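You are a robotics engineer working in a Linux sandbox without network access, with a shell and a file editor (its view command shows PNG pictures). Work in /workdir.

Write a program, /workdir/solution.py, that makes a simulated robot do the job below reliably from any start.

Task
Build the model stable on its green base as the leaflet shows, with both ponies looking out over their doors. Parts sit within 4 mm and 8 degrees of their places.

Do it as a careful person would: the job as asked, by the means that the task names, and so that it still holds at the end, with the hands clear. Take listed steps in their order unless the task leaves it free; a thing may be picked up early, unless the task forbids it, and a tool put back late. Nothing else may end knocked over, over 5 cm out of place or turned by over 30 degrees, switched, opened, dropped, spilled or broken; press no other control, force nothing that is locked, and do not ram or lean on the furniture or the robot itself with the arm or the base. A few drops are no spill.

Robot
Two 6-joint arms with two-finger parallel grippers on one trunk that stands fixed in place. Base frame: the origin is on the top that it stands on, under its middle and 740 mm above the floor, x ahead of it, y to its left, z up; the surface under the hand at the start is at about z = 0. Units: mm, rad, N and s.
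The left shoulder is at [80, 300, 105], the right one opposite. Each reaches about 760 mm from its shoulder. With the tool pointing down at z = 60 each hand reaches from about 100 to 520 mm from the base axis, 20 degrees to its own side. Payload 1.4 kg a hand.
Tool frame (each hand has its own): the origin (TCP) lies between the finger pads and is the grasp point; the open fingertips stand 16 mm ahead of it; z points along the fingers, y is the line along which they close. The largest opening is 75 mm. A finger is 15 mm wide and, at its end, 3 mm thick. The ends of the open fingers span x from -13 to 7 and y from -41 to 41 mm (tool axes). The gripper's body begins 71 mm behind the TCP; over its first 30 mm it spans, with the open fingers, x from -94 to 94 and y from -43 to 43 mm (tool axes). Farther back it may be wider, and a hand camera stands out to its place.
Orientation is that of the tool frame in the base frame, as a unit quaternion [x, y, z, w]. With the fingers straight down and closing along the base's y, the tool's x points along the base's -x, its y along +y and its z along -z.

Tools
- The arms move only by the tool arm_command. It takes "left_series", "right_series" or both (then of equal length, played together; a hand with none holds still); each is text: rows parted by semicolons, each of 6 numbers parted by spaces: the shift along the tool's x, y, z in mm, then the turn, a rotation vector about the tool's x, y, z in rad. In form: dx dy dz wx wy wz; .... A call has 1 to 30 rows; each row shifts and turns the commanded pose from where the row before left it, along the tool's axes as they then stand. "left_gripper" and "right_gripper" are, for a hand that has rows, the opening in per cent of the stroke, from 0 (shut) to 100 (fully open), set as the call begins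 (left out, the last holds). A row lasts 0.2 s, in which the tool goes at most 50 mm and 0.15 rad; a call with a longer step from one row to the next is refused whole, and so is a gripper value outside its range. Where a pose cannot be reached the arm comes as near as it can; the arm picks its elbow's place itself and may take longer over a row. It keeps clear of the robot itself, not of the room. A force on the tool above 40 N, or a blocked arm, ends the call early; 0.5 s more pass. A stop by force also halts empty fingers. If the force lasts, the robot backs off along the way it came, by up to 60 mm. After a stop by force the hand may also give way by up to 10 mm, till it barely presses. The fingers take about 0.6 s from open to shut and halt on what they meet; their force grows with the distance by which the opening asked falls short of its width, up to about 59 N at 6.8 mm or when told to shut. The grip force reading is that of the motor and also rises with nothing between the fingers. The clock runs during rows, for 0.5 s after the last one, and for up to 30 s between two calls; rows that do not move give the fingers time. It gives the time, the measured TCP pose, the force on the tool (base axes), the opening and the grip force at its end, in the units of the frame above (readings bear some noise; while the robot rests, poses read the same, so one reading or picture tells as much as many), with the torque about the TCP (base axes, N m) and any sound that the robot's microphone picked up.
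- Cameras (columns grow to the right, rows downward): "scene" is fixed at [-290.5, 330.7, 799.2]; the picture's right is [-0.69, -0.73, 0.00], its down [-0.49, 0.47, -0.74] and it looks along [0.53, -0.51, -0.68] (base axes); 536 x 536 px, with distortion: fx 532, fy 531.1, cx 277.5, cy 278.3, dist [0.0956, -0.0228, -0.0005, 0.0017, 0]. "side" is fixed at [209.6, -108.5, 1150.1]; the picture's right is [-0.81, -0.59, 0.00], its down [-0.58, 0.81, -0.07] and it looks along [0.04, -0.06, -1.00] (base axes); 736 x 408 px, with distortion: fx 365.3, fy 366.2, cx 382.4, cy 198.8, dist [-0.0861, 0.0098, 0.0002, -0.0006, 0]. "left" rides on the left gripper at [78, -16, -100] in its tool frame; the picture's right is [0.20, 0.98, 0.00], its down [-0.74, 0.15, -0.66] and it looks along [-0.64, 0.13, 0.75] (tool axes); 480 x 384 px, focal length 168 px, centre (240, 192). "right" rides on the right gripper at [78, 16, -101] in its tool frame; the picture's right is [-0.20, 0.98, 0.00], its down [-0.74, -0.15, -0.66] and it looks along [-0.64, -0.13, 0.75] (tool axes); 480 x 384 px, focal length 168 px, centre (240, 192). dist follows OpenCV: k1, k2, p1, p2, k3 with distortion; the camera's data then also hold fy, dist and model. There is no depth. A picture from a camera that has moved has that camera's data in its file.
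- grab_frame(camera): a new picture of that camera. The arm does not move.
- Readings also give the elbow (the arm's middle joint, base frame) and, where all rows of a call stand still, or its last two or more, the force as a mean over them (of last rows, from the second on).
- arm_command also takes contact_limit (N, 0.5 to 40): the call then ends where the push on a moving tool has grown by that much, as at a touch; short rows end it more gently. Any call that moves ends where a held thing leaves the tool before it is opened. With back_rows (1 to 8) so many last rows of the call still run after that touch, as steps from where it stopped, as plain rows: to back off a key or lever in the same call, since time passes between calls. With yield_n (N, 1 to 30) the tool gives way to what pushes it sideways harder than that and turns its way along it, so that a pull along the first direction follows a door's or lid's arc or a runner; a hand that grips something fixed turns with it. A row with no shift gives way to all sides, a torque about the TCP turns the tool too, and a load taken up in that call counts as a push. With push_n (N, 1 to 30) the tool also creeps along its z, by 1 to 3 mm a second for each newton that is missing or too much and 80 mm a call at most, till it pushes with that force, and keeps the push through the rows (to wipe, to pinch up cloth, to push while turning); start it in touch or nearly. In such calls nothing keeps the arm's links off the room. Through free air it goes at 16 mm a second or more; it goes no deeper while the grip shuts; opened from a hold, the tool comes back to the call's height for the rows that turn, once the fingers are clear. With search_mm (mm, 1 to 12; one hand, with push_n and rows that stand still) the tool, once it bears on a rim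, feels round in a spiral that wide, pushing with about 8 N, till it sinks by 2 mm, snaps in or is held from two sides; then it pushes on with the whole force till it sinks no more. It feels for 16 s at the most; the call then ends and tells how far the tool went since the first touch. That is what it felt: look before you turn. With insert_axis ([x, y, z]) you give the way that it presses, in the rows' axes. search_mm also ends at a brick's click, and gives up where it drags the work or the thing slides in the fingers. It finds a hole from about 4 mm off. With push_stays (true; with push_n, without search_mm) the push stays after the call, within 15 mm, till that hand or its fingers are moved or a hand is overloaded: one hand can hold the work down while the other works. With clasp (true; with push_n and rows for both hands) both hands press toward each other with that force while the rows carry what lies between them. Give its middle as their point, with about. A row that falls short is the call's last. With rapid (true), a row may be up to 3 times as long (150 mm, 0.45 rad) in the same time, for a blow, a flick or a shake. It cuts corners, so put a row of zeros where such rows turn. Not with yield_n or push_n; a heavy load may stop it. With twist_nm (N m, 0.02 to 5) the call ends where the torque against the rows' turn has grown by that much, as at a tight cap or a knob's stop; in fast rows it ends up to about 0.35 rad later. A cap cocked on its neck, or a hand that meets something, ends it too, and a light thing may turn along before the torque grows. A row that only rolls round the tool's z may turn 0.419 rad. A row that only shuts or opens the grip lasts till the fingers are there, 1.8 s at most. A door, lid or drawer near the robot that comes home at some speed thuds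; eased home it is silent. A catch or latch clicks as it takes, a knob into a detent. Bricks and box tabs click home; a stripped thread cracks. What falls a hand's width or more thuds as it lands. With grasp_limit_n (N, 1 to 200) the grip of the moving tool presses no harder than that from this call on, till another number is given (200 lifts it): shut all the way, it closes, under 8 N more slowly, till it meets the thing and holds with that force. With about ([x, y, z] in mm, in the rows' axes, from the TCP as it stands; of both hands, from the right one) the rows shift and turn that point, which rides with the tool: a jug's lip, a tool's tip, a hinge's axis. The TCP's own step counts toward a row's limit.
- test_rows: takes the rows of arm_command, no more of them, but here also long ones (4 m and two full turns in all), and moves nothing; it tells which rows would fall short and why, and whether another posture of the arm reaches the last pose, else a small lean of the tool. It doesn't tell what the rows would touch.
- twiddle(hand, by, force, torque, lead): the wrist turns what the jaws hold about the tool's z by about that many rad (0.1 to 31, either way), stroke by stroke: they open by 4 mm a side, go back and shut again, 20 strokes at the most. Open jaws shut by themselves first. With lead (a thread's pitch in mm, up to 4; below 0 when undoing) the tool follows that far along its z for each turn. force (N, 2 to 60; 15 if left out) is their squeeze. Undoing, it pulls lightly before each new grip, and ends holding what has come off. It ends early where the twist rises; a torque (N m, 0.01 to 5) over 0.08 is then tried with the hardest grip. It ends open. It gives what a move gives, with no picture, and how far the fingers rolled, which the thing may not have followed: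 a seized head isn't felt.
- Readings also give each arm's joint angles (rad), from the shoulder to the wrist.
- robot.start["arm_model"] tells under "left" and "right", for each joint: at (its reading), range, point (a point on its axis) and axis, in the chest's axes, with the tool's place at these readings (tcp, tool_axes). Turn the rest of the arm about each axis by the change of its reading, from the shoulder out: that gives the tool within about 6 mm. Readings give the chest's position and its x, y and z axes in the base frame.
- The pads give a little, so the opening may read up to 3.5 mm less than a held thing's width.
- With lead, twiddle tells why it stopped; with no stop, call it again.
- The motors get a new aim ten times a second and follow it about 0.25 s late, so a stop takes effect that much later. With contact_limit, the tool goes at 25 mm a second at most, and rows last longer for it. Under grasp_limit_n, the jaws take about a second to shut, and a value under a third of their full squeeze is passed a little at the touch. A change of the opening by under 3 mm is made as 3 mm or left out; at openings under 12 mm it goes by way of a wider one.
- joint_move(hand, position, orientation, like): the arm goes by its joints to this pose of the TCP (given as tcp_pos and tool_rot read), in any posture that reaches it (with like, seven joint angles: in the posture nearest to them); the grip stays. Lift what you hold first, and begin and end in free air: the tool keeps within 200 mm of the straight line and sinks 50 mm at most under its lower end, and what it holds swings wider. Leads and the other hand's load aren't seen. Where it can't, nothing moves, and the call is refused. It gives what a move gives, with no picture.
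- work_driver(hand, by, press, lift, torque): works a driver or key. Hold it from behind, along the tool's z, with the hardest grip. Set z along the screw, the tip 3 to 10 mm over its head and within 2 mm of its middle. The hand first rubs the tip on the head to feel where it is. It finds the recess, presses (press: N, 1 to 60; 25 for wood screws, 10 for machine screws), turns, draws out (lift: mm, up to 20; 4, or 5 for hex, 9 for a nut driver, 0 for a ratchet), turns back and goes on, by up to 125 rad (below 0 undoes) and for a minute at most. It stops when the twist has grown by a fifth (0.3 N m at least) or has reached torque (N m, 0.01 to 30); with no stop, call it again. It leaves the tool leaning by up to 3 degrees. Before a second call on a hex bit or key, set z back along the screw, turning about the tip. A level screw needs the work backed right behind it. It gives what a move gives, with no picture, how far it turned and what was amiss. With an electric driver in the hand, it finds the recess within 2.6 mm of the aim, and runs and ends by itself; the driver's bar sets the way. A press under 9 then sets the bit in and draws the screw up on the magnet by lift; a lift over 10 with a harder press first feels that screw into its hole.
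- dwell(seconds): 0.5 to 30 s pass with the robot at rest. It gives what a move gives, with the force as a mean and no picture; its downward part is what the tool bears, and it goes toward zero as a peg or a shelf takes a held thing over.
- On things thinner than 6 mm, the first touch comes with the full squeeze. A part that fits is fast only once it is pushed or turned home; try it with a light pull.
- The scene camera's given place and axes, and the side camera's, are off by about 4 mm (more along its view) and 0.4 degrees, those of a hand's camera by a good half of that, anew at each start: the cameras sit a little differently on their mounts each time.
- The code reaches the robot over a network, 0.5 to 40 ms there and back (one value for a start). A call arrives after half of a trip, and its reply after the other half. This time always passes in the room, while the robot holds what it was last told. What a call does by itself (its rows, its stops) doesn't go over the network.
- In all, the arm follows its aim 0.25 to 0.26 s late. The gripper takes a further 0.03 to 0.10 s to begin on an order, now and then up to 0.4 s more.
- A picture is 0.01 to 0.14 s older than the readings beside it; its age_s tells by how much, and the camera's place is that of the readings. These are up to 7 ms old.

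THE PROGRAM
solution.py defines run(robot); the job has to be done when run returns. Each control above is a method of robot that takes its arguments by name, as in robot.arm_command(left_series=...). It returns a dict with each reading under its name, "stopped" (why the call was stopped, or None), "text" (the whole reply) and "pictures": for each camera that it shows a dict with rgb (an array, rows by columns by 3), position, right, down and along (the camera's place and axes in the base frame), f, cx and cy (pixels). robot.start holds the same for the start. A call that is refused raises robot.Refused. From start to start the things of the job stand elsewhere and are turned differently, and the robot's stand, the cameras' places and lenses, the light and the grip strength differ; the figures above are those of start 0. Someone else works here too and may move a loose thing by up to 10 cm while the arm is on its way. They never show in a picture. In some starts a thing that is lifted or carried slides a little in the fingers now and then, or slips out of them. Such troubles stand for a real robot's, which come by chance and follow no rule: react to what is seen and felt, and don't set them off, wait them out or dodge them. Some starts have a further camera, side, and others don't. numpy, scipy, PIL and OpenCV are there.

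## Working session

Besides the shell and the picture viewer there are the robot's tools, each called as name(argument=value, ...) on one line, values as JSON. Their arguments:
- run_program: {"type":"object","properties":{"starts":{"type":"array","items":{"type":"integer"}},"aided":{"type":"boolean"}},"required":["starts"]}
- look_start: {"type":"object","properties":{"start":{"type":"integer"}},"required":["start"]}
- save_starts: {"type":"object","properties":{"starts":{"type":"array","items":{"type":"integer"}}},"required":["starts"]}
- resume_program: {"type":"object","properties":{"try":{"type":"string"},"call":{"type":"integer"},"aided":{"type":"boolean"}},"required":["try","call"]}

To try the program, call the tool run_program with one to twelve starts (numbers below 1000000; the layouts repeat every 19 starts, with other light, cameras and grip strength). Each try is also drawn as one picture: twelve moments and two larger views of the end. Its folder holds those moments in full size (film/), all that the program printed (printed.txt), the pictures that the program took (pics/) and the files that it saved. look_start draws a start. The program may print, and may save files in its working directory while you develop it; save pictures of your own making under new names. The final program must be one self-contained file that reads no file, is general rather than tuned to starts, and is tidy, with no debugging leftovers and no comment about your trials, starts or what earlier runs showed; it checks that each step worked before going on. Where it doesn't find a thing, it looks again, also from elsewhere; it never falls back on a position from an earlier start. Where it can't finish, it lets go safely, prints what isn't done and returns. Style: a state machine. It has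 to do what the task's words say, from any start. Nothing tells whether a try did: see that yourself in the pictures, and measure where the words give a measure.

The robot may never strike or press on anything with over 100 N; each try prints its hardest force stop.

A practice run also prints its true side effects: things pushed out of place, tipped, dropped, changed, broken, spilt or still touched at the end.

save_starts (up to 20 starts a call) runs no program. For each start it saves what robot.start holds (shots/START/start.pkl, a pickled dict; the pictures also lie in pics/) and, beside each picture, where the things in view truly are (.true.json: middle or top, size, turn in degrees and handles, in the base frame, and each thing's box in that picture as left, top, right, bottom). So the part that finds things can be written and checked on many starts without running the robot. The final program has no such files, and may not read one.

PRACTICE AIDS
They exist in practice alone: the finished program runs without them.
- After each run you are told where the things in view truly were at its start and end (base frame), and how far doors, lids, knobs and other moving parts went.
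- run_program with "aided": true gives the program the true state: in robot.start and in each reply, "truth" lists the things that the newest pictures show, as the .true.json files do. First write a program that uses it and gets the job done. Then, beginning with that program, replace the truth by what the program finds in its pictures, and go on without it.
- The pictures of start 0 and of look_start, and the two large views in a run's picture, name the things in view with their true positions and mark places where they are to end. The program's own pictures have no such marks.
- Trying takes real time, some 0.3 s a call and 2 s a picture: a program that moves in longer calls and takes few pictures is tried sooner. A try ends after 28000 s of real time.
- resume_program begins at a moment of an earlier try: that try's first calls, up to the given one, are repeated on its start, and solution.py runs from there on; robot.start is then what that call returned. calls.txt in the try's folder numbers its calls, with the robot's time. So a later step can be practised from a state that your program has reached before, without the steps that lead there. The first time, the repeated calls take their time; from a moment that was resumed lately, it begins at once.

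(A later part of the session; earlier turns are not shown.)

```bash
cd /workdir && cat src/35_finding.py src/90_job.py
```

```text
# ---------------------------------------------------------------- finding things by their colours

# Colours that tell things apart: chroma, brightness, the spread of that brightness, and the paints that show them.
COLOURS = (((0.72, 0.12), 4.8, 0.40, ("table", "rack", "rack side")),
           ((0.22, 0.93), 4.6, 0.40, ("grass", "green top")),
           ((1.45, -1.2), 4.3, 0.45, ("red", "red top")),
           ((-0.1, 0.00), 4.4, 0.28, ("slate",)),
           ((0.08, 0.02), 5.1, 0.28, ("white", "grey coat")),
           ((-0.85, 0.05), 5.0, 0.30, ("water",)),
           ((0.90, 0.45), 4.9, 0.25, ("straw",)),
           ((1.55, 0.25), 4.6, 0.35, ("gold",)),
           ((1.35, -0.45), 4.2, 0.35, ("brown coat",)))
COLOUR = {PAINT[paint]: index for index, colour in enumerate(COLOURS) for paint in colour[3]}
COLOUR[PAINT["paper"]] = len(COLOURS)  # White with a print of any colour.


def colour_evidence(view):
    """For each colour and pixel, from 1 if it shows that colour to -1 if it shows another."""
    rgb = cv2.GaussianBlur(view.rgb, (3, 3), 0.7)
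    wood = np.all(abs(tone(rgb) - TONES[PAINT["table"]]) < (0.35, 0.15, 0.7), -1)
    _, patches = cv2.connectedComponents(cv2.erode(wood.astype(np.uint8), np.ones((7, 7))))
    wood = (patches > 0) & (np.bincount(patches.ravel())[patches] > 1500)
    if wood.any():
        rgb *= np.array(PAINTS["table"]) / np.median(rgb[wood], 0)
    tones, likeness = tone(rgb), []
    for chroma, brightness, spread, _ in COLOURS:
        vivid, angle = norm(chroma), np.arctan2(chroma[1], chroma[0])
        miss = (tones - (*chroma, brightness)) @ rot_z(angle)[:3, :3] / (0.13 + 0.14 * vivid, 0.08 + 0.05 * vivid, spread)
        likeness.append((1 + np.sum(miss ** 2, -1) / 8) ** -5.5)
    likeness = np.array(likeness, np.float32)
    likeness[0] *= 2
    shares = likeness / (likeness.sum(0) + 0.001)
    wood, white = shares[COLOUR[PAINT["table"]]], shares[COLOUR[PAINT["white"]]]
    evidence = [-white, *(2 * shares[1:] - 1), white - wood]  # Wood is everywhere, so it speaks for nothing.
    return np.array([0.5 * (plane + cv2.dilate(plane, np.ones((3, 3)))) for plane in evidence])


def over_table(view, camera):
    """The pixels that look at the table."""
    rays = view.rays(np.dstack(np.meshgrid(*map(np.arange, view.size)))) @ camera[:3, :3].T
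    ahead = camera[0, 3] - camera[2, 3] * rays[..., 0] / np.minimum(rays[..., 2], -1e-6)
    return (rays[..., 2] < 0) & (ahead > 0) & (ahead < 720)


def covered(view, items):
    """The pixels at which these shapes would show, with a margin."""
    rows, columns = np.mgrid[1:view.size[1]:3, 1:view.size[0]:3]
    seen = Render(view, items).cast(np.column_stack([columns.ravel(), rows.ravel()]))[0] >= 0
    return cv2.dilate(cv2.resize(seen.reshape(rows.shape).astype(np.uint8), tuple(view.size)), np.ones((5, 5))) > 0


class Looks:
    """Points of the telling colours on some shapes, and from which sides each of them is seen."""
    BEARINGS, HEIGHTS = 16, 4

    def __init__(self, items, view, random):
        telling = [(shape, T) for shape, T in items if shape.telling]
        dots = []
        for shape, T in telling:
            places, normals, paints = shape.dots(max(200 // len(telling), 70), random)
            dots.append((apply(T, places), normals @ T[:3, :3].T, paints))
        self.places, self.normals, paints = (np.concatenate(values) for values in zip(*dots))
        self.colours = np.array([COLOUR[paint] for paint in paints])
        areas = np.bincount(self.colours, norm(self.normals, axis=1))
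        self.paints = set(paints)
        self.middle = self.places[self.colours == 1 + areas[1:].argmax()].mean(0)
        self.weights = np.sqrt(areas.max() / np.maximum(areas, 1))  # A small patch of another colour tells much.
        self.normals *= self.weights[self.colours, None]
        self.radius = norm(self.places[:, :2], axis=1).mean()
        self.seen = np.zeros((self.HEIGHTS, self.BEARINGS, len(paints)), bool)
        for height, bearing in np.ndindex(self.seen.shape[:2]):
            back = inverse(rot_z(2 * np.pi * bearing / self.BEARINGS) @ rot_y(0.35 * (height + 0.5))
                           @ shift(z=600) @ rot_x(np.pi))
            points = apply(back, self.places)
            _, found, planes = Render(view, [(shape, back @ T) for shape, T in items]).cast(view.project(points))
            self.seen[height, bearing] = (found == paints) & (np.sum(planes * points, 1) < 1.01)

    def turned_round(self, places):
        """Other places (x, y, yaw) at which the main colour looks much the same."""
        away = 2 * np.exp(1j * places[..., 2]) * (self.middle @ (1, 1j, 0))
        return places + np.stack([away.real, away.imag, np.full(away.shape, np.pi)], -1)

    def seen_from(self, ways, yaws):
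        """Which points are seen from these directions, when the shapes are turned by these angles."""
        bearings = np.rint((np.arctan2(ways[:, 1], ways[:, 0]) - yaws) * self.BEARINGS / (2 * np.pi)).astype(int)
        heights = (np.arctan2(norm(ways[:, :2], axis=1), ways[:, 2]) / 0.35).astype(int)
        return self.seen[np.minimum(heights, self.HEIGHTS - 1), bearings % self.BEARINGS]


class Search:
    """Seeks a thing that rests on the table in one picture."""
    NEAREST, FARTHEST = 60.0, 700.0

    def __init__(self, view, camera, evidence, looks, random):
        self.view, self.camera, self.evidence, self.looks, self.random = view, camera, evidence, looks, random

    def guesses(self, count):
        """Random places (x, y, yaw) that put a point of the thing onto a pixel of its colour."""
        guesses, camera, looks = [np.zeros((0, 3))], self.camera, self.looks
        for colour in np.unique(looks.colours):
            rows, columns = np.nonzero(cv2.blur(self.evidence[colour], (3, 3)) > 0.3)
            if len(rows) > 8:
                share = min(int(count * np.mean(looks.colours == colour)), 20 * len(rows))
                chosen, yaw = self.random.integers(len(rows), size=share), self.random.uniform(-np.pi, np.pi, share)
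                dot = self.random.choice(looks.places[looks.colours == colour], share)
                rays = self.view.rays(np.column_stack([columns[chosen], rows[chosen]])) @ camera[:3, :3].T
                way = rays * (dot[:, 2:] - camera[2, 3]) / np.minimum(rays[:, 2:], -1e-6)
                middle = (way + camera[:3, 3]) @ (1, 1j, 0) - np.exp(1j * yaw) * (dot @ (1, 1j, 0))
                guesses.append(np.column_stack([middle.real, middle.imag, yaw])[norm(way, axis=1) < self.FARTHEST])
        guesses = np.vstack(guesses)
        return guesses[guesses[:, 0] > 0]

    def scores(self, guesses):
        """For each guess, about how many pixels the thing would explain, less those that speak against it."""
        view, looks, back = self.view, self.looks, inverse(self.camera)
        turns = back[:3, :3] @ Rotation.from_rotvec(guesses[:, 2:] * UP).as_matrix()
        points = turns @ looks.places.T + apply(back, guesses * (1, 1, 0))[:, :, None]
        depth = np.maximum(points[:, 2], self.NEAREST)
        areas = np.maximum(-np.sum(turns @ looks.normals.T * points, 1), 0) * view.focal ** 2 / norm(points, axis=1) ** 3
        areas *= looks.seen_from(self.camera[:3, 3] - guesses * (1, 1, 0), guesses[:, 2])
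        u, v = (np.rint(points[:, k] / depth * view.focal + view.centre[k]).astype(int) for k in (0, 1))
        inside = (depth > self.NEAREST) & (u >= 0) & (u < view.size[0]) & (v >= 0) & (v < view.size[1])
        return np.sum(areas * inside * (self.evidence[looks.colours, v * inside, u * inside] - 0.02), 1)

    def score(self, things, camera):
        """The same, pixel by pixel, for things as they are now thought to stand."""
        step = 1 + int(self.looks.radius / 35)
        rows, columns = np.mgrid[:self.view.size[1]:step, :self.view.size[0]:step].reshape(2, -1)
        render = Render(self.view, [(thing.shape, inverse(camera) @ thing.world) for thing in things])
        paints = render.cast(np.column_stack([columns, rows]))[1]
        return step ** 2 * sum(self.looks.weights[COLOUR[paint]] * np.sum(
            self.evidence[COLOUR[paint], rows[paints == paint], columns[paints == paint]]) for paint in self.looks.paints)


def best_places(searches, guesses, count):
    """The few best places (score, x, y, yaw) near these guesses, judged by all searches together."""
    def judge(places):
        return sum(search.scores(places) for search in searches)

    def differ(places, other):
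        return (norm(places[:, :2] - other[:2], axis=1) > 0.3 * radius) | (abs(wrap(places[:, 2] - other[2])) > 0.5)

    radius, random = searches[0].looks.radius, searches[0].random
    scores, results = judge(guesses) if len(guesses) else [], np.zeros((0, 4))
    for _ in range(count):
        if len(guesses):
            first = best = guesses[scores.argmax()]
            for width in (0.5, 0.5, 0.4, 0.4, 0.3, 0.2, 0.1):
                steps = random.normal(size=(50, 3)) * width * (radius, radius, 0.6) * 0.05 ** random.random((50, 3))
                tries = np.vstack([best, best + apply(rot_z(best[2]), steps)])
                values = judge(tries)
                best = tries[values.argmax()]
            if values.max() > 10 and differ(results[:, 1:], best).all():
                results = np.vstack([results, np.r_[values.max(), best]])
            other = differ(guesses, first) & differ(guesses, best)
            guesses, scores = guesses[other], scores[other]
    return results[np.argsort(-results[:, 0])]
# ---------------------------------------------------------------- the job

class Job:
    """The state machine. Each state is a method that does one step and returns the next state, or None at the end."""
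    PATIENCE = 8

    def __init__(self, robot):
        self.room = Room(robot)
        self.goal = self.thing = self.move = None
        self.arranged, self.troubles, self.moves, self.setbacks = False, [], 0, 0

    def run(self):
        state = self.survey
        while state:
            state = self.step(state)

    def step(self, state):
        try:
            return state()
        except Trouble as trouble:
            self.room.note("TROUBLE", trouble)
            self.troubles.append(str(trouble))
            if state == self.give_up:
                return self.report
            return self.recover if len(self.troubles) < self.PATIENCE else self.give_up

    @property
    def carrier(self):
        return next((arm for arm in self.room.arms if arm.held), None)

    def survey(self):
        """Finds all that is lost."""
        room = self.room
        survey(room)
        needed = room.lost - {room.leaflet}
        if needed:
            raise Trouble("not found: " + ", ".join(sorted(thing.name for thing in needed)))
        return self.onward()

    def onward(self):
        if not self.arranged:
            return self.arrange
        return self.place if self.carrier else self.choose

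    def arrange(self):
        """Slides the base to where there is room to build on it."""
        inspect(self.room, self.room.base)
        self.move = base_move(self.room) if len(self.troubles) < 4 else None
        if self.move:
            self.room.use(self.move.arm)
            slide_base(self.move)
        self.arranged = True
        return self.choose

    def choose(self):
        """Takes up the next place and its part."""
        seat, self.thing = next_goal(self.room) or (None, None)
        if seat is not self.goal:
            self.goal, self.troubles, self.moves = seat, [], 0
        if seat is None:
            return self.finish
        self.moves += 1
        if self.moves > 2 * self.PATIENCE:
            raise Trouble(f"the {self.thing.name} gets no nearer to its place")
        return self.prepare if self.thing is self.room.roof and self.moves < 4 else self.plan

    def prepare(self):
        """Turns the vane, if need be, so that it can be taken once the roof is on."""
        self.move = None
        inspect(self.room, self.room.vane)
        self.move = early_swivel(self.room)
        return self.turn if self.move else self.plan

    def plan(self):
        self.move = None
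        inspect(self.room, self.thing)
        moves = (Planner(self.room, self.thing, boldness).next_move(self.goal) for boldness in (0, 0.35, 0.7))
        self.move = move = next(filter(None, moves), None)
        if move is None:
            raise Trouble(f"no hand can bring the {self.thing.name} to its place")
        self.room.note("=====", self.thing, self.goal.local[:2, 3], move.arm.side, move.seat is self.goal, inverse(move.grip.pose), move.cost)
        return self.turn if move.dragged else self.pick

    def turn(self):
        self.room.note("===== swivel False", self.move.cost)
        self.room.use(self.move.arm)
        swivel(self.move)
        return self.check

    def pick(self):
        self.room.use(self.move.arm)
        self.setbacks = 0
        pick_up(self.move)
        return self.place

    def place(self):
        """Sets the part in. If it keeps failing with this hold, sets it aside to be taken anew."""
        arm, planner = self.room.use(self.carrier), Planner(self.room, self.thing, 1)
        move = planner.onward(arm, [self.move.seat] * (self.setbacks < 2))
        move = move or planner.onward(arm, planner.resting_places(self.goal))
        if move is None:
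            raise Trouble(f"there is no place for the {self.thing.name}")
        self.room.note("ASIDE" if move.seat is not self.move.seat else "set")
        self.move = move
        Insertion(move).run()
        return self.check

    def check(self):
        """Makes sure that the part sits in its seat; if it does not, it is to be taken again from where it is."""
        arm, thing, seat = self.room.use(self.move.arm), self.move.thing, self.move.seat
        if seat.parent is not None and not sits_well(arm, thing):
            thing.seat = Seat(thing.kind, seat.parent, thing.local, seat.depth, seat.between)
            raise Trouble(f"the {thing.name} does not sit well")
        return self.choose

    def recover(self):
        """Frees the hands from whatever they touch and looks again."""
        room, move = self.room, self.move
        if move:
            move.thing.failures.append(move)
        self.setbacks += 1
        for arm in room.arms:
            if arm.held and arm.opening < EMPTY:
                room.lose(arm.held)
                arm.held = None
            if arm.shut and not arm.held:
                arm.release()
            arm.withdraw()
        if room.lost - {room.leaflet}:
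            return self.survey
        if self.carrier and move.seat.parent:
            inspect(room, move.seat.parent, self.carrier)
        return self.onward()

    def give_up(self):
        """Sets down what is held and clears the hands."""
        room, arm = self.room, self.carrier
        if arm and arm.opening > EMPTY:
            arm.withdraw()
            planner = Planner(room, arm.held, 1)
            move = planner.onward(arm, planner.resting_places(self.goal))
            with contextlib.suppress(Trouble):
                if move:
                    Insertion(move).run()
        for arm in room.arms:
            if arm.shut:
                arm.release()
        return self.finish

    def finish(self):
        with contextlib.suppress(Trouble):
            for arm in self.room.arms:
                arm.park()
        return self.report

    def report(self):
        missing = [seat.kind.name for step in self.room.steps for seat in self.room.vacant(step)]
        print(f"Not in place: {', '.join(missing)} ({self.troubles[-1]})." if missing else "The stable is built.")


def run(robot):
    Job(robot).run()
```

```bash
cd /workdir && cat src/80_handling.py
```

```text
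# ---------------------------------------------------------------- looking for things

def survey(room):
    """Looks over the table with both hands' cameras and seeks what is lost."""
    shots = []
    for arm in room.arms * (not room.known()):
        reach, bearing = norm((arm.tool.world[:3, 3] - arm.tool.shoulder)[:2]), arm.posture[0] * SIDES[arm.side] / DEG
        arm.slide(arm.station(reach, 180, 15, bearing), arm.station(200, 185, 9, bearing), step=20)
        arm.grip(30)
    for arm in room.arms:
        room.use(arm)
        jitter = room.estimate.random.uniform(-12, 12) * bool(room.known())
        for reach, height, tilt, bearings in ((200, 185, 9, (-45, -5, 35, 72)), (220, 268, 28, (-40, 10, 60))):
            for bearing in bearings:
                with contextlib.suppress(NoWay):
                    arm.travel(arm.station(reach, height, tilt, bearing + jitter))
                    shots.append(room.shoot(arm))
        arm.park()
    for thing in room.loose * 2:
        if thing in room.lost and room.find(thing, shots) and thing in (room.panel_rack, room.roof, room.leaflet):
            for shot in shots:
                room.observe(shot)
    for shot in shots:
        room.observe(shot)
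    room.read(room.reply)


def inspect(room, thing, arm=None):
    """Has a close look at a thing. If it is not where it was thought to be, seeks it, also from elsewhere."""
    arm, whole, shots = room.use(arm or room.nearest_arm(thing)), thing.chain()[-1], []
    for viewpoint in itertools.islice(arm.viewpoints(apply(thing.world, thing.shape.corners.mean(0))), 3):
        arm.travel(viewpoint)
        shots.append(shot := room.shoot(arm, thing, 3))
        room.refit(shot, whole, whole.root(12 * room.ON_TABLE))
        room.note("inspect", thing, *shot.outline(thing), *shot.outline(*room.family(whole)))
        if thing in room.ponies:
            room.tell_head_from_tail(thing, shots)
        for part in room.family(whole) * (whole is not room.base):
            expected, found = shot.outline(part)
            if any(part.kind.leans) and found < 0.7 * expected - 4:
                room.refit(shot, part, part.root((0.5, 0.5, 0, *part.kind.leans, 0.005)))
        if shot.share(*room.family(whole)) > 0.45 and not shot.belies(thing):
            return
    room.note("SEEK", whole)
    room.lost.add(whole)
    if not room.find(whole, shots):
        raise Trouble(f"the {whole.name} is not where it was")


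# ---------------------------------------------------------------- handling parts

def take(arm, thing, grip):
    """Goes to a thing with open fingers, looking as it goes, and shuts them on it. Tells its pose in the hand."""
    room, kind = arm.room, thing.kind
    arm.withdraw()
    arm.grip(grip.width + 2 * kind.room)
    entry = Planner(room, thing, 1).way_in(arm, grip, thing.world, kind.room)
    if entry is None:
        raise Trouble(f"there is no way to the {thing.name}")
    back = entry[:3, 3] - (thing.world @ grip.pose)[:3, 3]
    arm.travel(entry)
    shot = arm.look(thing, 1.5)
    for part in (1, 0.5, 0, 0, 0, 0):
        if shot.belies(*room.family(thing.chain()[-1])):
            raise Trouble(f"the {thing.name} is not where it was")
        arm.slide(pose(p=part * back) @ thing.world @ grip.pose, step=8)
        shot = arm.look(thing, 0.3)
        miss = untwist(inverse(arm.tool.world) @ thing.world @ grip.pose)
        room.note("take", thing, inverse(thing.world @ grip.pose) @ pose(p=-part * back) @ arm.tool.world, *shot.outline(thing), *shot.outline(*room.family(thing.chain()[-1])))
        if not part and norm(miss[:3]) < 3:
            break
    if norm(miss[:3]) > 5:
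        raise Trouble(f"the fingers do not get to the {thing.name}")
    arm.grip(0, grasp_limit_n=kind.force)
    arm.send([arm.command] * 3)
    room.note("opening %.1f" % arm.opening)
    if abs(arm.opening - grip.width + 1) > 3:
        raise Trouble(f"the fingers missed the {thing.name}")
    return twist(miss * (1, 0, 1, 0, 1, 0)) @ inverse(grip.pose)


def pick_up(move):
    """Takes a thing and draws it out of its seat, upright so that it does not jam there."""
    arm, thing, room, seat = move.arm, move.thing, move.arm.room, move.thing.seat
    in_hand = take(arm, thing, move.grip)
    low, leans = upright(thing.world) @ inverse(in_hand), lean(thing.world) > 2 * DEG
    room.estimate.put(thing, arm.tool, in_hand, np.zeros(6))
    arm.held, arm.held_width, thing.seat = thing, move.grip.width, None
    room.estimate.widen(thing, arm.hold_errors((1, 0.4, 1, 0.015, 0.02, 0.015)))
    arm.slide(*[low] * int(leans), shift(z=10 + (seat.depth if seat else 0)) @ low, step=5, free=False)
    shot = arm.look(seat and seat.parent, 1.5)
    room.note("in hand", thing, thing.local @ move.grip.pose, *shot.outline(thing), "opening %.1f" % arm.opening)
    if seat and shot.belies(*room.family(seat.parent)):
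        arm.slide(low, step=5, free=False)
        whole = seat.parent.chain()[-1]
        room.refit(room.shoot(arm), whole, whole.root(12 * room.ON_TABLE))
        if apart(thing.world, seat.world)[0] < 4:
            let_go(arm, thing, seat)
        raise Trouble(f"the {seat.parent.name} comes up with the {thing.name}")


def slide_base(move):
    """Drags the base over the table, pulling the farther the more it lags."""
    arm, base, goal, room = move.arm, move.thing, move.seat.world, move.arm.room
    take(arm, base, move.grip)
    aim = arm.tool.world
    for _ in range(3):
        held, start, aim = inverse(arm.tool.world) @ base.world, aim, goal @ inverse(base.world) @ aim
        arm.slide(aim, start=start, step=6, free=False)
        room.stand(base, arm.tool.world @ held, 4)
        arm.look(base)
        room.note("drag", base, inverse(goal) @ base.world)
        distance, angle = apart(base.world, goal)
        if distance < 5 and angle < 2 * DEG:
            break
    arm.release()
    arm.withdraw()
    arm.look(base, 3)


def let_go(arm, thing, seat):
    """Opens the fingers, which leaves the thing in its seat."""
    arm.release()
    if seat.parent is None:
        arm.room.stand(thing, thing.world, 2)
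    else:
        thing.seat = seat
        arm.room.estimate.put(thing, seat.parent, seat.local, np.zeros(6))
    arm.withdraw()


def swivel(move):
    """Turns the vane in its hole."""
    arm, vane = move.arm, move.thing
    hand = shift(z=2) @ inverse(take(arm, vane, move.grip))
    arm.slide(*(T @ hand for T in line(vane.world, move.seat.world, 15, 0.2)), free=False)
    let_go(arm, vane, move.seat)


def sits_well(arm, thing):
    """Looks whether a thing sits in its seat, with any posts upright beside it. Unless the first picture shows
    that, it looks from elsewhere; so it does with a panel, which the hand's camera sees edge on."""
    room, seat, doubt = arm.room, thing.seat, False
    leans, posts = np.multiply(thing.kind.leans, not room.in_place(thing)), list(map(room.occupant, seat.between))
    elsewhere = itertools.islice(arm.viewpoints(apply(seat.world, thing.shape.corners.mean(0))), 2)
    for viewpoint in itertools.chain([None] * (not posts), elsewhere):
        if viewpoint is not None:
            with contextlib.suppress(NoWay):
                arm.travel(viewpoint)
        room.settle()
        room.estimate.put(thing, seat.parent, seat.local, (1, 1, 1, 0.02, 0.02, 0.02))
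        shot = room.shoot(arm, thing, 1)
        room.observe(shot)
        room.track(shot, thing, np.diag([1, 1, 3 + thing.kind.drop / 3, *leans, 0]))
        room.refit(shot, thing, thing.root((2, 2, 3, 0.05, 0.05, 0.05)))
        room.note("left", thing, inverse(seat.world) @ thing.world, *shot.outline(thing), *(shot.outline(post) for post in posts))
        distance, angle = apart(seat.world, thing.world)
        if distance > 3 or angle > 6 * DEG + norm(leans) or any(map(shot.belies, [thing, *posts])):
            doubt = True
        elif shot.fitted and shot.outline(thing)[1] > 6:
            room.settle()
            return True
    return not doubt


class Insertion:
    """Sets the held thing into a seat. It is tipped so that one corner dips in first; that corner is brought to
    the seat's corner, and from there the rest of the foot follows. A hand's own camera tells poorly how far off
    the thing is, so the other hand watches from the side where the fit is high up or has failed once."""
    HOVER, PUSH, ATTEMPTS = 5.0, 0.6, 5
    SLIP = (4, 0.4, 4, 0.01, 0.08, 0.005)

    def __init__(self, move):
        self.arm, self.room, self.thing, self.seat, self.turn = move.arm, move.arm.room, move.thing, move.seat, move.turn
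        self.foot, self.signs = self.thing.kind.foot, np.array(move.corner)
        self.corner, self.square = np.r_[self.signs * self.foot.half, 0], self.signs.all()
        self.inset, self.dip = self.foot.inset, self.foot.dip
        self.posts, self.offset = list(map(self.room.occupant, self.seat.between)), np.eye(4)
        self.watcher = None

    @property
    def rim(self):
        """The thing's pose when its foot is level with the rim, or with the tops of the posts."""
        return self.seat.world @ shift(z=self.seat.depth) @ self.offset @ rot_z(self.turn)

    def hand(self, inset, height, tipped=1.0):
        """The tool's pose with the low corner that far inside its place and that high over the rim."""
        return self.rim @ self.foot.tipped(self.signs, inset, height, tipped) @ inverse(self.thing.local)

    def miss(self):
        """How far the low corner is inside its place along x and y, how high it is, and how far the other end is off
        to the side."""
        relative, inward = inverse(self.rim) @ self.thing.world, np.where(self.signs, -self.foot.sense * self.signs, 1)
        x, y, z = (apply(relative, self.corner) - self.corner) * np.r_[inward, 1]
        return x, y, z, apply(relative, -self.corner)[1] + self.corner[1]

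    def heights(self):
        """How high each corner of the foot is over the rim."""
        return apply(inverse(self.rim) @ self.thing.world, [(*self.foot.half * signs, 0) for signs in self.foot.corners])[:, 2]

    def call_watcher(self):
        """Brings the other hand to where it sees the thing and stays out of this one's way."""
        arm, other = self.arm, self.arm.other
        postures = [arm.posture] + arm.postures([self.hand(0, -self.seat.depth + self.thing.kind.drop, 0)])
        clear = [box for q in postures for box in boxes(arm.limbs_at(q), 35)]
        for viewpoint in itertools.islice(other.viewpoints(apply(self.rim, 20 * UP), clear), 3):
            with contextlib.suppress(NoWay):
                other.travel(viewpoint)
                self.watcher = other
                self.room.note("watch", viewpoint, apart(other.camera.world, self.rim)[0])
                if other.look(self.seat.parent, 1).outline(self.thing)[0] > 15:
                    return

    def watch(self):
        if self.watcher:
            shot = self.room.shoot(self.watcher, self.seat.parent)
            self.room.refit(shot, self.thing, self.arm.hold_errors(self.SLIP))
            self.room.note("watched", self.thing.local, *shot.outline(self.thing), *shot.outline(*self.room.family(self.seat.parent)))

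    def measure(self, touching=True):
        if touching and (self.posts or self.thing is self.room.roof):
            self.room.sway()
        self.watch()
        self.arm.look(self.seat.parent, 0.5)
        if self.posts and not touching:
            tops = span(*(apply(post.world, POST_HEIGHT * UP) for post in self.posts))
            self.offset = inverse(self.seat.world @ shift(z=self.seat.depth)) @ tops
        return self.miss()

    def check_hold(self):
        """Looks whether the thing has slid in the fingers, and whether its seat is still there."""
        room, parent = self.room, self.seat.parent
        room.settle()
        for post in self.posts:
            room.estimate.loosen(post, (0, 0, 0, 0.008, 0.008, 0))
        if parent is room.roof:
            room.estimate.loosen(room.roof, (1, 1, 0.5, 0.005, 0.005, 0.005))
        if self.watcher:
            room.estimate.widen(self.thing, self.arm.hold_errors(self.SLIP) / 2)
            self.watch()
        shot = room.shoot(self.arm, parent, 2)
        room.refit(shot, self.thing, self.arm.hold_errors(self.SLIP))
        room.note("hold", self.thing.local, *shot.outline(self.thing), *shot.outline(*room.family(parent)))
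        if shot.belies(*room.family(parent)):
            raise Trouble(f"the {parent.name} is not where it was")

    def aim(self):
        """Brings the low corner over its way in."""
        for _ in range(5):
            self.arm.slide(self.hand(self.inset, self.HOVER), step=4)
            x, y, z, aside = self.measure(touching=False)
            x, y = (x, y) - self.inset * abs(self.signs)
            if self.square:
                good = max(abs(x), abs(y)) < 2
            else:
                good = max(abs(x) / 1.5, abs(y), abs(aside) / 2) < 0.8 or not self.seat.depth
            if good and abs(z - self.HOVER) < 2.5:
                break

    def enter(self):
        """Tries to get the foot in and tells whether it is."""
        self.arm.slide(self.hand(self.inset, -self.dip), step=3, free=False)
        self.measure()
        if self.square:
            return self.cap() if self.foot.sense < 0 else self.nestle()
        return self.thread() if self.signs.any() else self.plunge()

    def plunge(self):
        """Lets a round end find its hole; from the rim it is drawn toward the middle."""
        for _ in range(3):
            x, y, z, _ = self.miss()
            if z < -2 and max(abs(x), abs(y)) < 2:
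                return True
            self.arm.slide(self.hand(0, -self.dip), step=2, free=False)
            self.measure()
        return False

    def nestle(self):
        """Pushes the low corner into the hole's corner, and rights the thing there while it goes down."""
        def cornered(height, tipped=1.0):
            force = self.rim[:3, :2] @ self.signs * self.PUSH
            return self.arm.pressing(self.hand(0, height, tipped), apply(self.rim, self.corner), force)

        self.arm.slide(self.hand(0, -self.dip), last := cornered(-self.dip), step=2, free=False)
        x, y, z, _ = self.measure()
        if min(x, y) < -3:
            self.dip += 1.2
            return False
        if z > 0.5:
            return False
        deep = min(self.seat.depth + 2.5, 10)
        self.arm.slide(cornered(-min(self.dip + 4, deep)), cornered(-deep, 0), step=3, start=last, free=False)
        x, y, _, aside = self.measure()
        if self.seat.depth > 6:
            return self.heights().max() < -4
        middle = self.heights().mean()
        return middle < -1.2 and max(abs(x), abs(y), abs(aside)) < 0.8 - 0.6 * middle

    def thread(self):
        """Brings a panel's high end over its own way in, which takes the low corner a little past its place, and
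        goes straight down. An end that misses its groove would wedge the posts apart."""
        past, deep, tipped = (-1.3, 18, 1) if self.posts else (-0.5, 12, 0.3)
        for _ in range(4):
            self.arm.slide(self.hand(past, -7), step=2)
            x, _, z, aside = self.measure()
            if z > -2:
                return False
            if max(abs(x - past), abs(aside)) < 1.2:
                break
        self.arm.slide(self.hand(past, -deep, tipped), step=3, free=False)
        x, _, _, aside = self.measure()
        return self.heights().max() < -4 and (not self.posts or x > -3.3 and abs(aside) < 2.8)

    def cap(self):
        """Draws the roof's low corner against its post, so that the far sides are clear of theirs, and levels it."""
        self.arm.slide(self.hand(-2.5, -self.dip - 1), step=2, free=False)
        if self.measure()[2] > -1:
            self.inset += 1.5
            return False
        for _ in range(3):
            self.arm.slide(self.hand(-2, -self.seat.depth - 2.5, 0), step=3, free=False)
            self.measure()
            if self.heights().max() < -2.3:
                return True
        return False

    def lower(self):
        """Takes the thing down to where it is let go, easing it where it sticks. Tells whether it got there."""
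        self.offset, bottom = np.eye(4), -self.seat.depth + (self.thing.kind.drop if self.posts else 0) - 1
        for height in [*np.arange(-40, bottom + 5, -35), bottom]:
            for _ in range(3):
                self.arm.slide(self.hand(0, height, 0), step=5, free=False)
                z = self.measure()[2]
                if z < height + 5:
                    break
                self.room.note("STICKS")
                self.arm.slide(self.hand(0, z + 3, 0), step=4, free=False)
            else:
                return False
        return True

    def lift(self):
        height = max(-self.heights().min(), 0) + self.HOVER + 2
        self.arm.slide(shift(z=height) @ self.arm.tool.world, step=4, free=False)

    def run(self):
        self.room.note("signs", self.signs)
        heights = self.HOVER + np.array([5, 1] if self.posts else [15, 10, 5, 1])
        starts = [self.hand(self.inset, height) for height in heights]
        self.arm.travel(next((T for T in starts if solve(self.arm.tool.shoulder, T, 0.01) is not None), starts[-1]))
        for attempt in range(self.ATTEMPTS):
            if not self.watcher and (attempt or self.thing.failures or self.rim[2, 3] > 100):
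                with contextlib.suppress(NoWay):
                    self.call_watcher()
            self.check_hold()
            self.aim()
            if (not self.seat.depth or self.enter()) and self.lower():
                return let_go(self.arm, self.thing, self.seat)
            self.room.note("RETRY")
            self.lift()
        raise Trouble(f"the {self.thing.name} does not go in")
```

```bash
cd /workdir && cat src/60_room.py
```

```text
# ---------------------------------------------------------------- the room

class Shot:
    """A picture with the readings of its moment, and the loose thing that it is about, if any."""

    def __init__(self, arm, view, reply, subject=None):
        self.arm, self.view, self.reply, self.subject = arm, view, reply, subject
        self.support, self.fitted = {}, False

    def outline(self, *things):
        """How many points of these things' outlines should show, and how many of them do."""
        return np.sum([(0, 0)] + [self.support.get(thing, (0, 0)) for thing in things], 0)

    def share(self, *things):
        expected, found = self.outline(*things)
        return self.fitted * found / (expected + 5)

    def belies(self, *things):
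        """Whether it shows that these things are not where they are thought to be."""
        expected, found = self.outline(*things)
        return found < 0.35 * expected - 2

    def evidence(self):
        return colour_evidence(self.view)


class Room:
    """The robot, the kit and what is known of where they are."""
    ON_TABLE = np.array([1, 1, 0, 0, 0, 0.012])
    SLIDE = np.array([3, 0, 3, 0, 0.05, 0])
    SIGHT = 650.0

    def __init__(self, robot):
        self.robot, self.reply, self.estimate = robot, robot.start, Estimate()
        self.arms = [Arm(self, side, robot.start) for side in SIDES]
        self.table = Frame("table", None, np.eye(4), Shape().box((-100, -1500, -20), (700, 1500, 0), "table").done())
        self.trunk = Frame("trunk", None, np.eye(4), trunk_shape())
        self.base, self.leaflet, self.roof, self.trough = map(Thing, (BASE, LEAFLET, ROOF, TROUGH))
        self.post_rack, self.panel_rack, *self.ponies = map(Thing, (POST_RACK, PANEL_RACK, *PONIES))
        depth = RACK_TOP - RACK_FLOOR
        self.rack_seats = [Seat(POST, self.post_rack, shift(x, 0, RACK_FLOOR), depth) for x in POST_HOLES]
        self.rack_seats += [Seat(VANE, self.post_rack, flat(VANE_HOLE, 0, np.pi / 2, RACK_TOP - VANE_DEPTH), VANE_DEPTH)]
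        self.rack_seats += [Seat(kind, self.panel_rack, shift(0, y, RACK_FLOOR), depth)
                            for kind, y in zip([WALL] * 4 + [DIVIDER] + [DOOR] * 2, PANEL_SLOTS)]
        self.loose = [self.base, self.panel_rack, self.roof, self.post_rack, self.leaflet, self.trough, *self.ponies]
        self.things = self.loose + [Thing(seat.kind, seat) for seat in self.rack_seats]
        self.vane = next(thing for thing in self.things if thing.kind is VANE)
        self.steps = stable_seats(self.base, self.roof)
        for thing in self.things:
            self.estimate.add(thing, np.zeros(6) if thing in self.loose else (0.4, 0.4, 0, 0.005, 0.001, 0.005))
        self.lost, self.unseen = set(self.loose), set(self.loose)

    def call(self, control, **arguments):
        try:
            reply = getattr(self.robot, control)(**arguments)
        except self.robot.Refused as refusal:
            raise Trouble(f"the robot refused a call ({refusal})") from None
        if control != "grab_frame":
            self.reply = reply
            self.read(reply)
        return reply

    def read(self, reply):
        for arm in self.arms:
            arm.read(reply)

    def known(self):
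        return [thing for thing in self.things if self.lost.isdisjoint(thing.chain())]

    def family(self, thing):
        """A thing with all that stands on it."""
        return [other for other in self.things if thing in other.chain()]

    def stand(self, thing, world, doubt):
        """Takes a thing to stand on the table below this pose, give or take so many mm."""
        self.estimate.put(thing, None, flat(*world[:2, 3], heading(world)), doubt * self.ON_TABLE)

    def occupant(self, seat):
        return next((thing for thing in self.things if thing.seat is seat), None)

    def vacant(self, seats):
        return [seat for seat in seats if self.occupant(seat) is None]

    def in_place(self, thing):
        return any(thing.seat in step for step in self.steps)

    def lose(self, thing):
        """Takes a thing to be somewhere on the table."""
        self.stand(thing, thing.world, 0)
        self.lost.add(thing)
        self.unseen.add(thing)
        if thing not in self.loose:
            self.loose.append(thing)

    def sway(self):
        """The posts stand loosely in their sockets: at a touch they give way, and the panels with them."""
        for part in filter(self.in_place, self.things):
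            if part.kind is POST:
                self.estimate.loosen(part, (0, 0, 0, 0.015, 0.015, 0))
            elif part.seat.between:
                self.estimate.loosen(part, (0.3, 0.15, 0, 0.01, 0, 0.005))

    def settle(self):
        """Left alone, the parts stand upright in their places."""
        for part in filter(self.in_place, self.things):
            if part is not self.roof:
                self.estimate.put(part, part.seat.parent, part.seat.local, (0.3, 0.3, 0.1, 0.004, 0.004, 0.01))

    def use(self, arm):
        """Gets the other arm out of this one's way."""
        arm.other.park()
        return arm

    def nearest_arm(self, frame):
        return min(self.arms, key=lambda arm: norm(arm.tool.shoulder - frame.world[:3, 3]))

    def robot_parts(self, arm):
        """What of the robot may be in this arm's way or sight."""
        return [self.trunk] + arm.other.limbs + arm.other.fingers

    def space(self, arm, *without, alone=False, table=True):
        """What an arm has to keep clear of; if alone, with the other arm parked."""
        frames = [self.trunk] + [thing for thing in self.things if self.unseen.isdisjoint(thing.chain()) and thing not in without]
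        solids = boxes(frames)
        if arm:
            solids += boxes(arm.other.parked_limbs, 35) if alone else boxes(arm.other.limbs, 10)
        return Space(solids + [TABLE_SOLID] * table)

    def shoot(self, arm, subject=None, doubt=0.0):
        """Takes a picture; its subject may have been nudged by so many mm since the last one."""
        if subject:
            subject = subject.chain()[-1]
            self.estimate.loosen(subject, doubt * self.ON_TABLE)
        shot = Shot(arm, View(self.call("grab_frame", camera=arm.side)["pictures"][arm.side]), self.reply, subject)
        if arm.held:
            self.track(shot, arm.held, adjoint(inverse(arm.held.local)) * self.SLIDE)
        return shot

    def track(self, shot, thing, root):
        """Follows a thing that may have slid or sunk far; the columns of root are its likely twists in its own frame."""
        back, root = inverse(shot.arm.camera.world), root[:, root.any(0)]
        others = [(other.shape, back @ other.world) for other in self.known() + shot.arm.fingers + [self.table]
                  if other is not thing]
        change, gain = match_outline(shot.view, thing.shape, back @ thing.world, others, root, self.estimate.random)
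        if gain > 0.07:
            self.note("TRACK", thing, gain, twist(change))
            thing.local = thing.local @ twist(change)
            self.estimate.widen(thing, 0.5 * adjoint(thing.local) @ root)

    def observe(self, shot):
        """Fits all that is known to a picture, leaving out what does not agree with it."""
        arm = shot.arm
        self.read(shot.reply)
        near = [thing for thing in self.known() if apart(thing.world, arm.camera.world)[0] < self.SIGHT]
        others, before = [self.table, arm.limbs[-1]] + self.robot_parts(arm), self.estimate.remember()
        if shot.subject in (self.base, self.post_rack, self.panel_rack):
            others += [thing for thing in near if thing.chain()[-1] not in (shot.subject, arm.tool, arm.other.tool)]
            near = [thing for thing in near if thing not in others]
        shot.support = support = self.estimate.observe(shot.view, arm.camera, near + arm.fingers, others)
        expected, found = shot.outline(*near)
        misfits = [thing for thing in near if support[thing][1] < 0.45 * support[thing][0]]
        shot.fitted = found > 0.4 * expected + np.sqrt(2 * expected)
        if not shot.fitted:
            self.estimate.recall(before)
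        elif shot.outline(*misfits)[1] > 5:
            self.estimate.recall(before)
            self.estimate.observe(shot.view, arm.camera, [thing for thing in near if thing not in misfits] + arm.fingers,
                                  others + misfits)

    def refit(self, shot, thing, errors):
        """Fits a picture both as if a thing had stayed and as if it had these errors, and keeps what it bears out."""
        before, family = self.estimate.remember(), self.family(thing)
        self.observe(shot)
        stayed, after, result = shot.share(*family), self.estimate.remember(), (shot.support, shot.fitted)
        self.estimate.recall(before)
        self.estimate.widen(thing, errors)
        self.observe(shot)
        self.note("refit", thing, stayed, shot.share(*family))
        if shot.share(*family) < stayed + 0.07 + 2 / (shot.outline(*family)[0] + 5):
            self.estimate.recall(after)
            shot.support, shot.fitted = result

    def searches(self, thing, shots):
        """A search for a lost thing, with all that stands on it, in each picture."""
        random, searches = self.estimate.random, {}
        looks = Looks([(member.shape, inverse(thing.world) @ member.world) for member in self.family(thing)],
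                      shots[0].view, random)
        for shot in shots:
            self.read(shot.reply)
            arm, back = shot.arm, inverse(shot.arm.camera.world)
            known = self.known() + arm.fingers + [arm.limbs[-1]] + self.robot_parts(arm)
            unexplained = over_table(shot.view, arm.camera.world)
            unexplained &= ~covered(shot.view, [(frame.shape, back @ frame.world) for frame in known])
            searches[shot] = Search(shot.view, arm.camera.world, shot.evidence * unexplained, looks, random)
        return searches

    def try_place(self, thing, place, searches):
        """Fits a thing to its best pictures from a first guess. Tells how well they bear it out, and what is then known."""
        before, outline, colour = self.estimate.remember(), np.zeros(2), 0.0
        self.stand(thing, flat(*place), 10)
        scores = {shot: search.scores(place[None])[0] for shot, search in searches.items()}
        for shot in sorted(scores, key=scores.get, reverse=True)[:3]:
            if scores[shot] > 0.1 * max(scores.values()):
                self.observe(shot)
                outline += shot.outline(*self.family(thing))
        for shot, search in searches.items():
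            self.read(shot.reply)
            colour += search.score(self.family(thing), shot.arm.camera.world)
        place, after = np.array([*thing.world[:2, 3], heading(thing.world)]), self.estimate.remember()
        merit = np.clip(outline[1] / (outline[0] + 10) - 0.25, 0, 0.2 if thing in self.ponies else 1) * colour
        self.estimate.recall(before)
        return merit, place, after

    def find(self, thing, shots):
        """Seeks a lost thing in these pictures by its colours, and takes the place at which its outline fits best."""
        searches = self.searches(thing, shots)
        guesses = np.vstack([best_places([search], search.guesses(2000), 3) for search in searches.values()])[:, 1:]
        turned_round = searches[shots[0]].looks.turned_round
        guesses = np.vstack([guesses, turned_round(guesses)])
        if thing is self.leaflet:
            guesses = guesses[np.cos(guesses[:, 2]) > 0.5]
        places = best_places(list(searches.values()), guesses, 6)
        places = places[places[:, 0] > 0.3 * places[:, 0].max(initial=0), 1:]
        self.lost.remove(thing)
        trials = [self.try_place(thing, place, searches) for place in places[:4]]
        if trials:
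            trials.append(self.try_place(thing, turned_round(max(trials, key=lambda trial: trial[0])[1]), searches))
        merit, _, memory = max(trials, key=lambda trial: trial[0], default=(0, None, None))
        if merit > 0:
            self.estimate.recall(memory)
            self.unseen.discard(thing)
        else:
            self.lost.add(thing)
        self.read(self.reply)
        return merit > 0

    def tell_head_from_tail(self, pony, shots):
        """Turns a pony round if these pictures show it that way."""
        place = np.array([*pony.world[:2, 3], heading(pony.world)])
        self.lost.add(pony)
        searches = self.searches(pony, shots)
        self.lost.remove(pony)
        kept, turned = (self.try_place(pony, place + (0, 0, turn), searches) for turn in (0, np.pi))
        self.note("head", pony, float(kept[0]), float(turned[0]))
        if turned[0] > kept[0]:
            self.estimate.recall(turned[2])
        self.observe(shots[-1])
```

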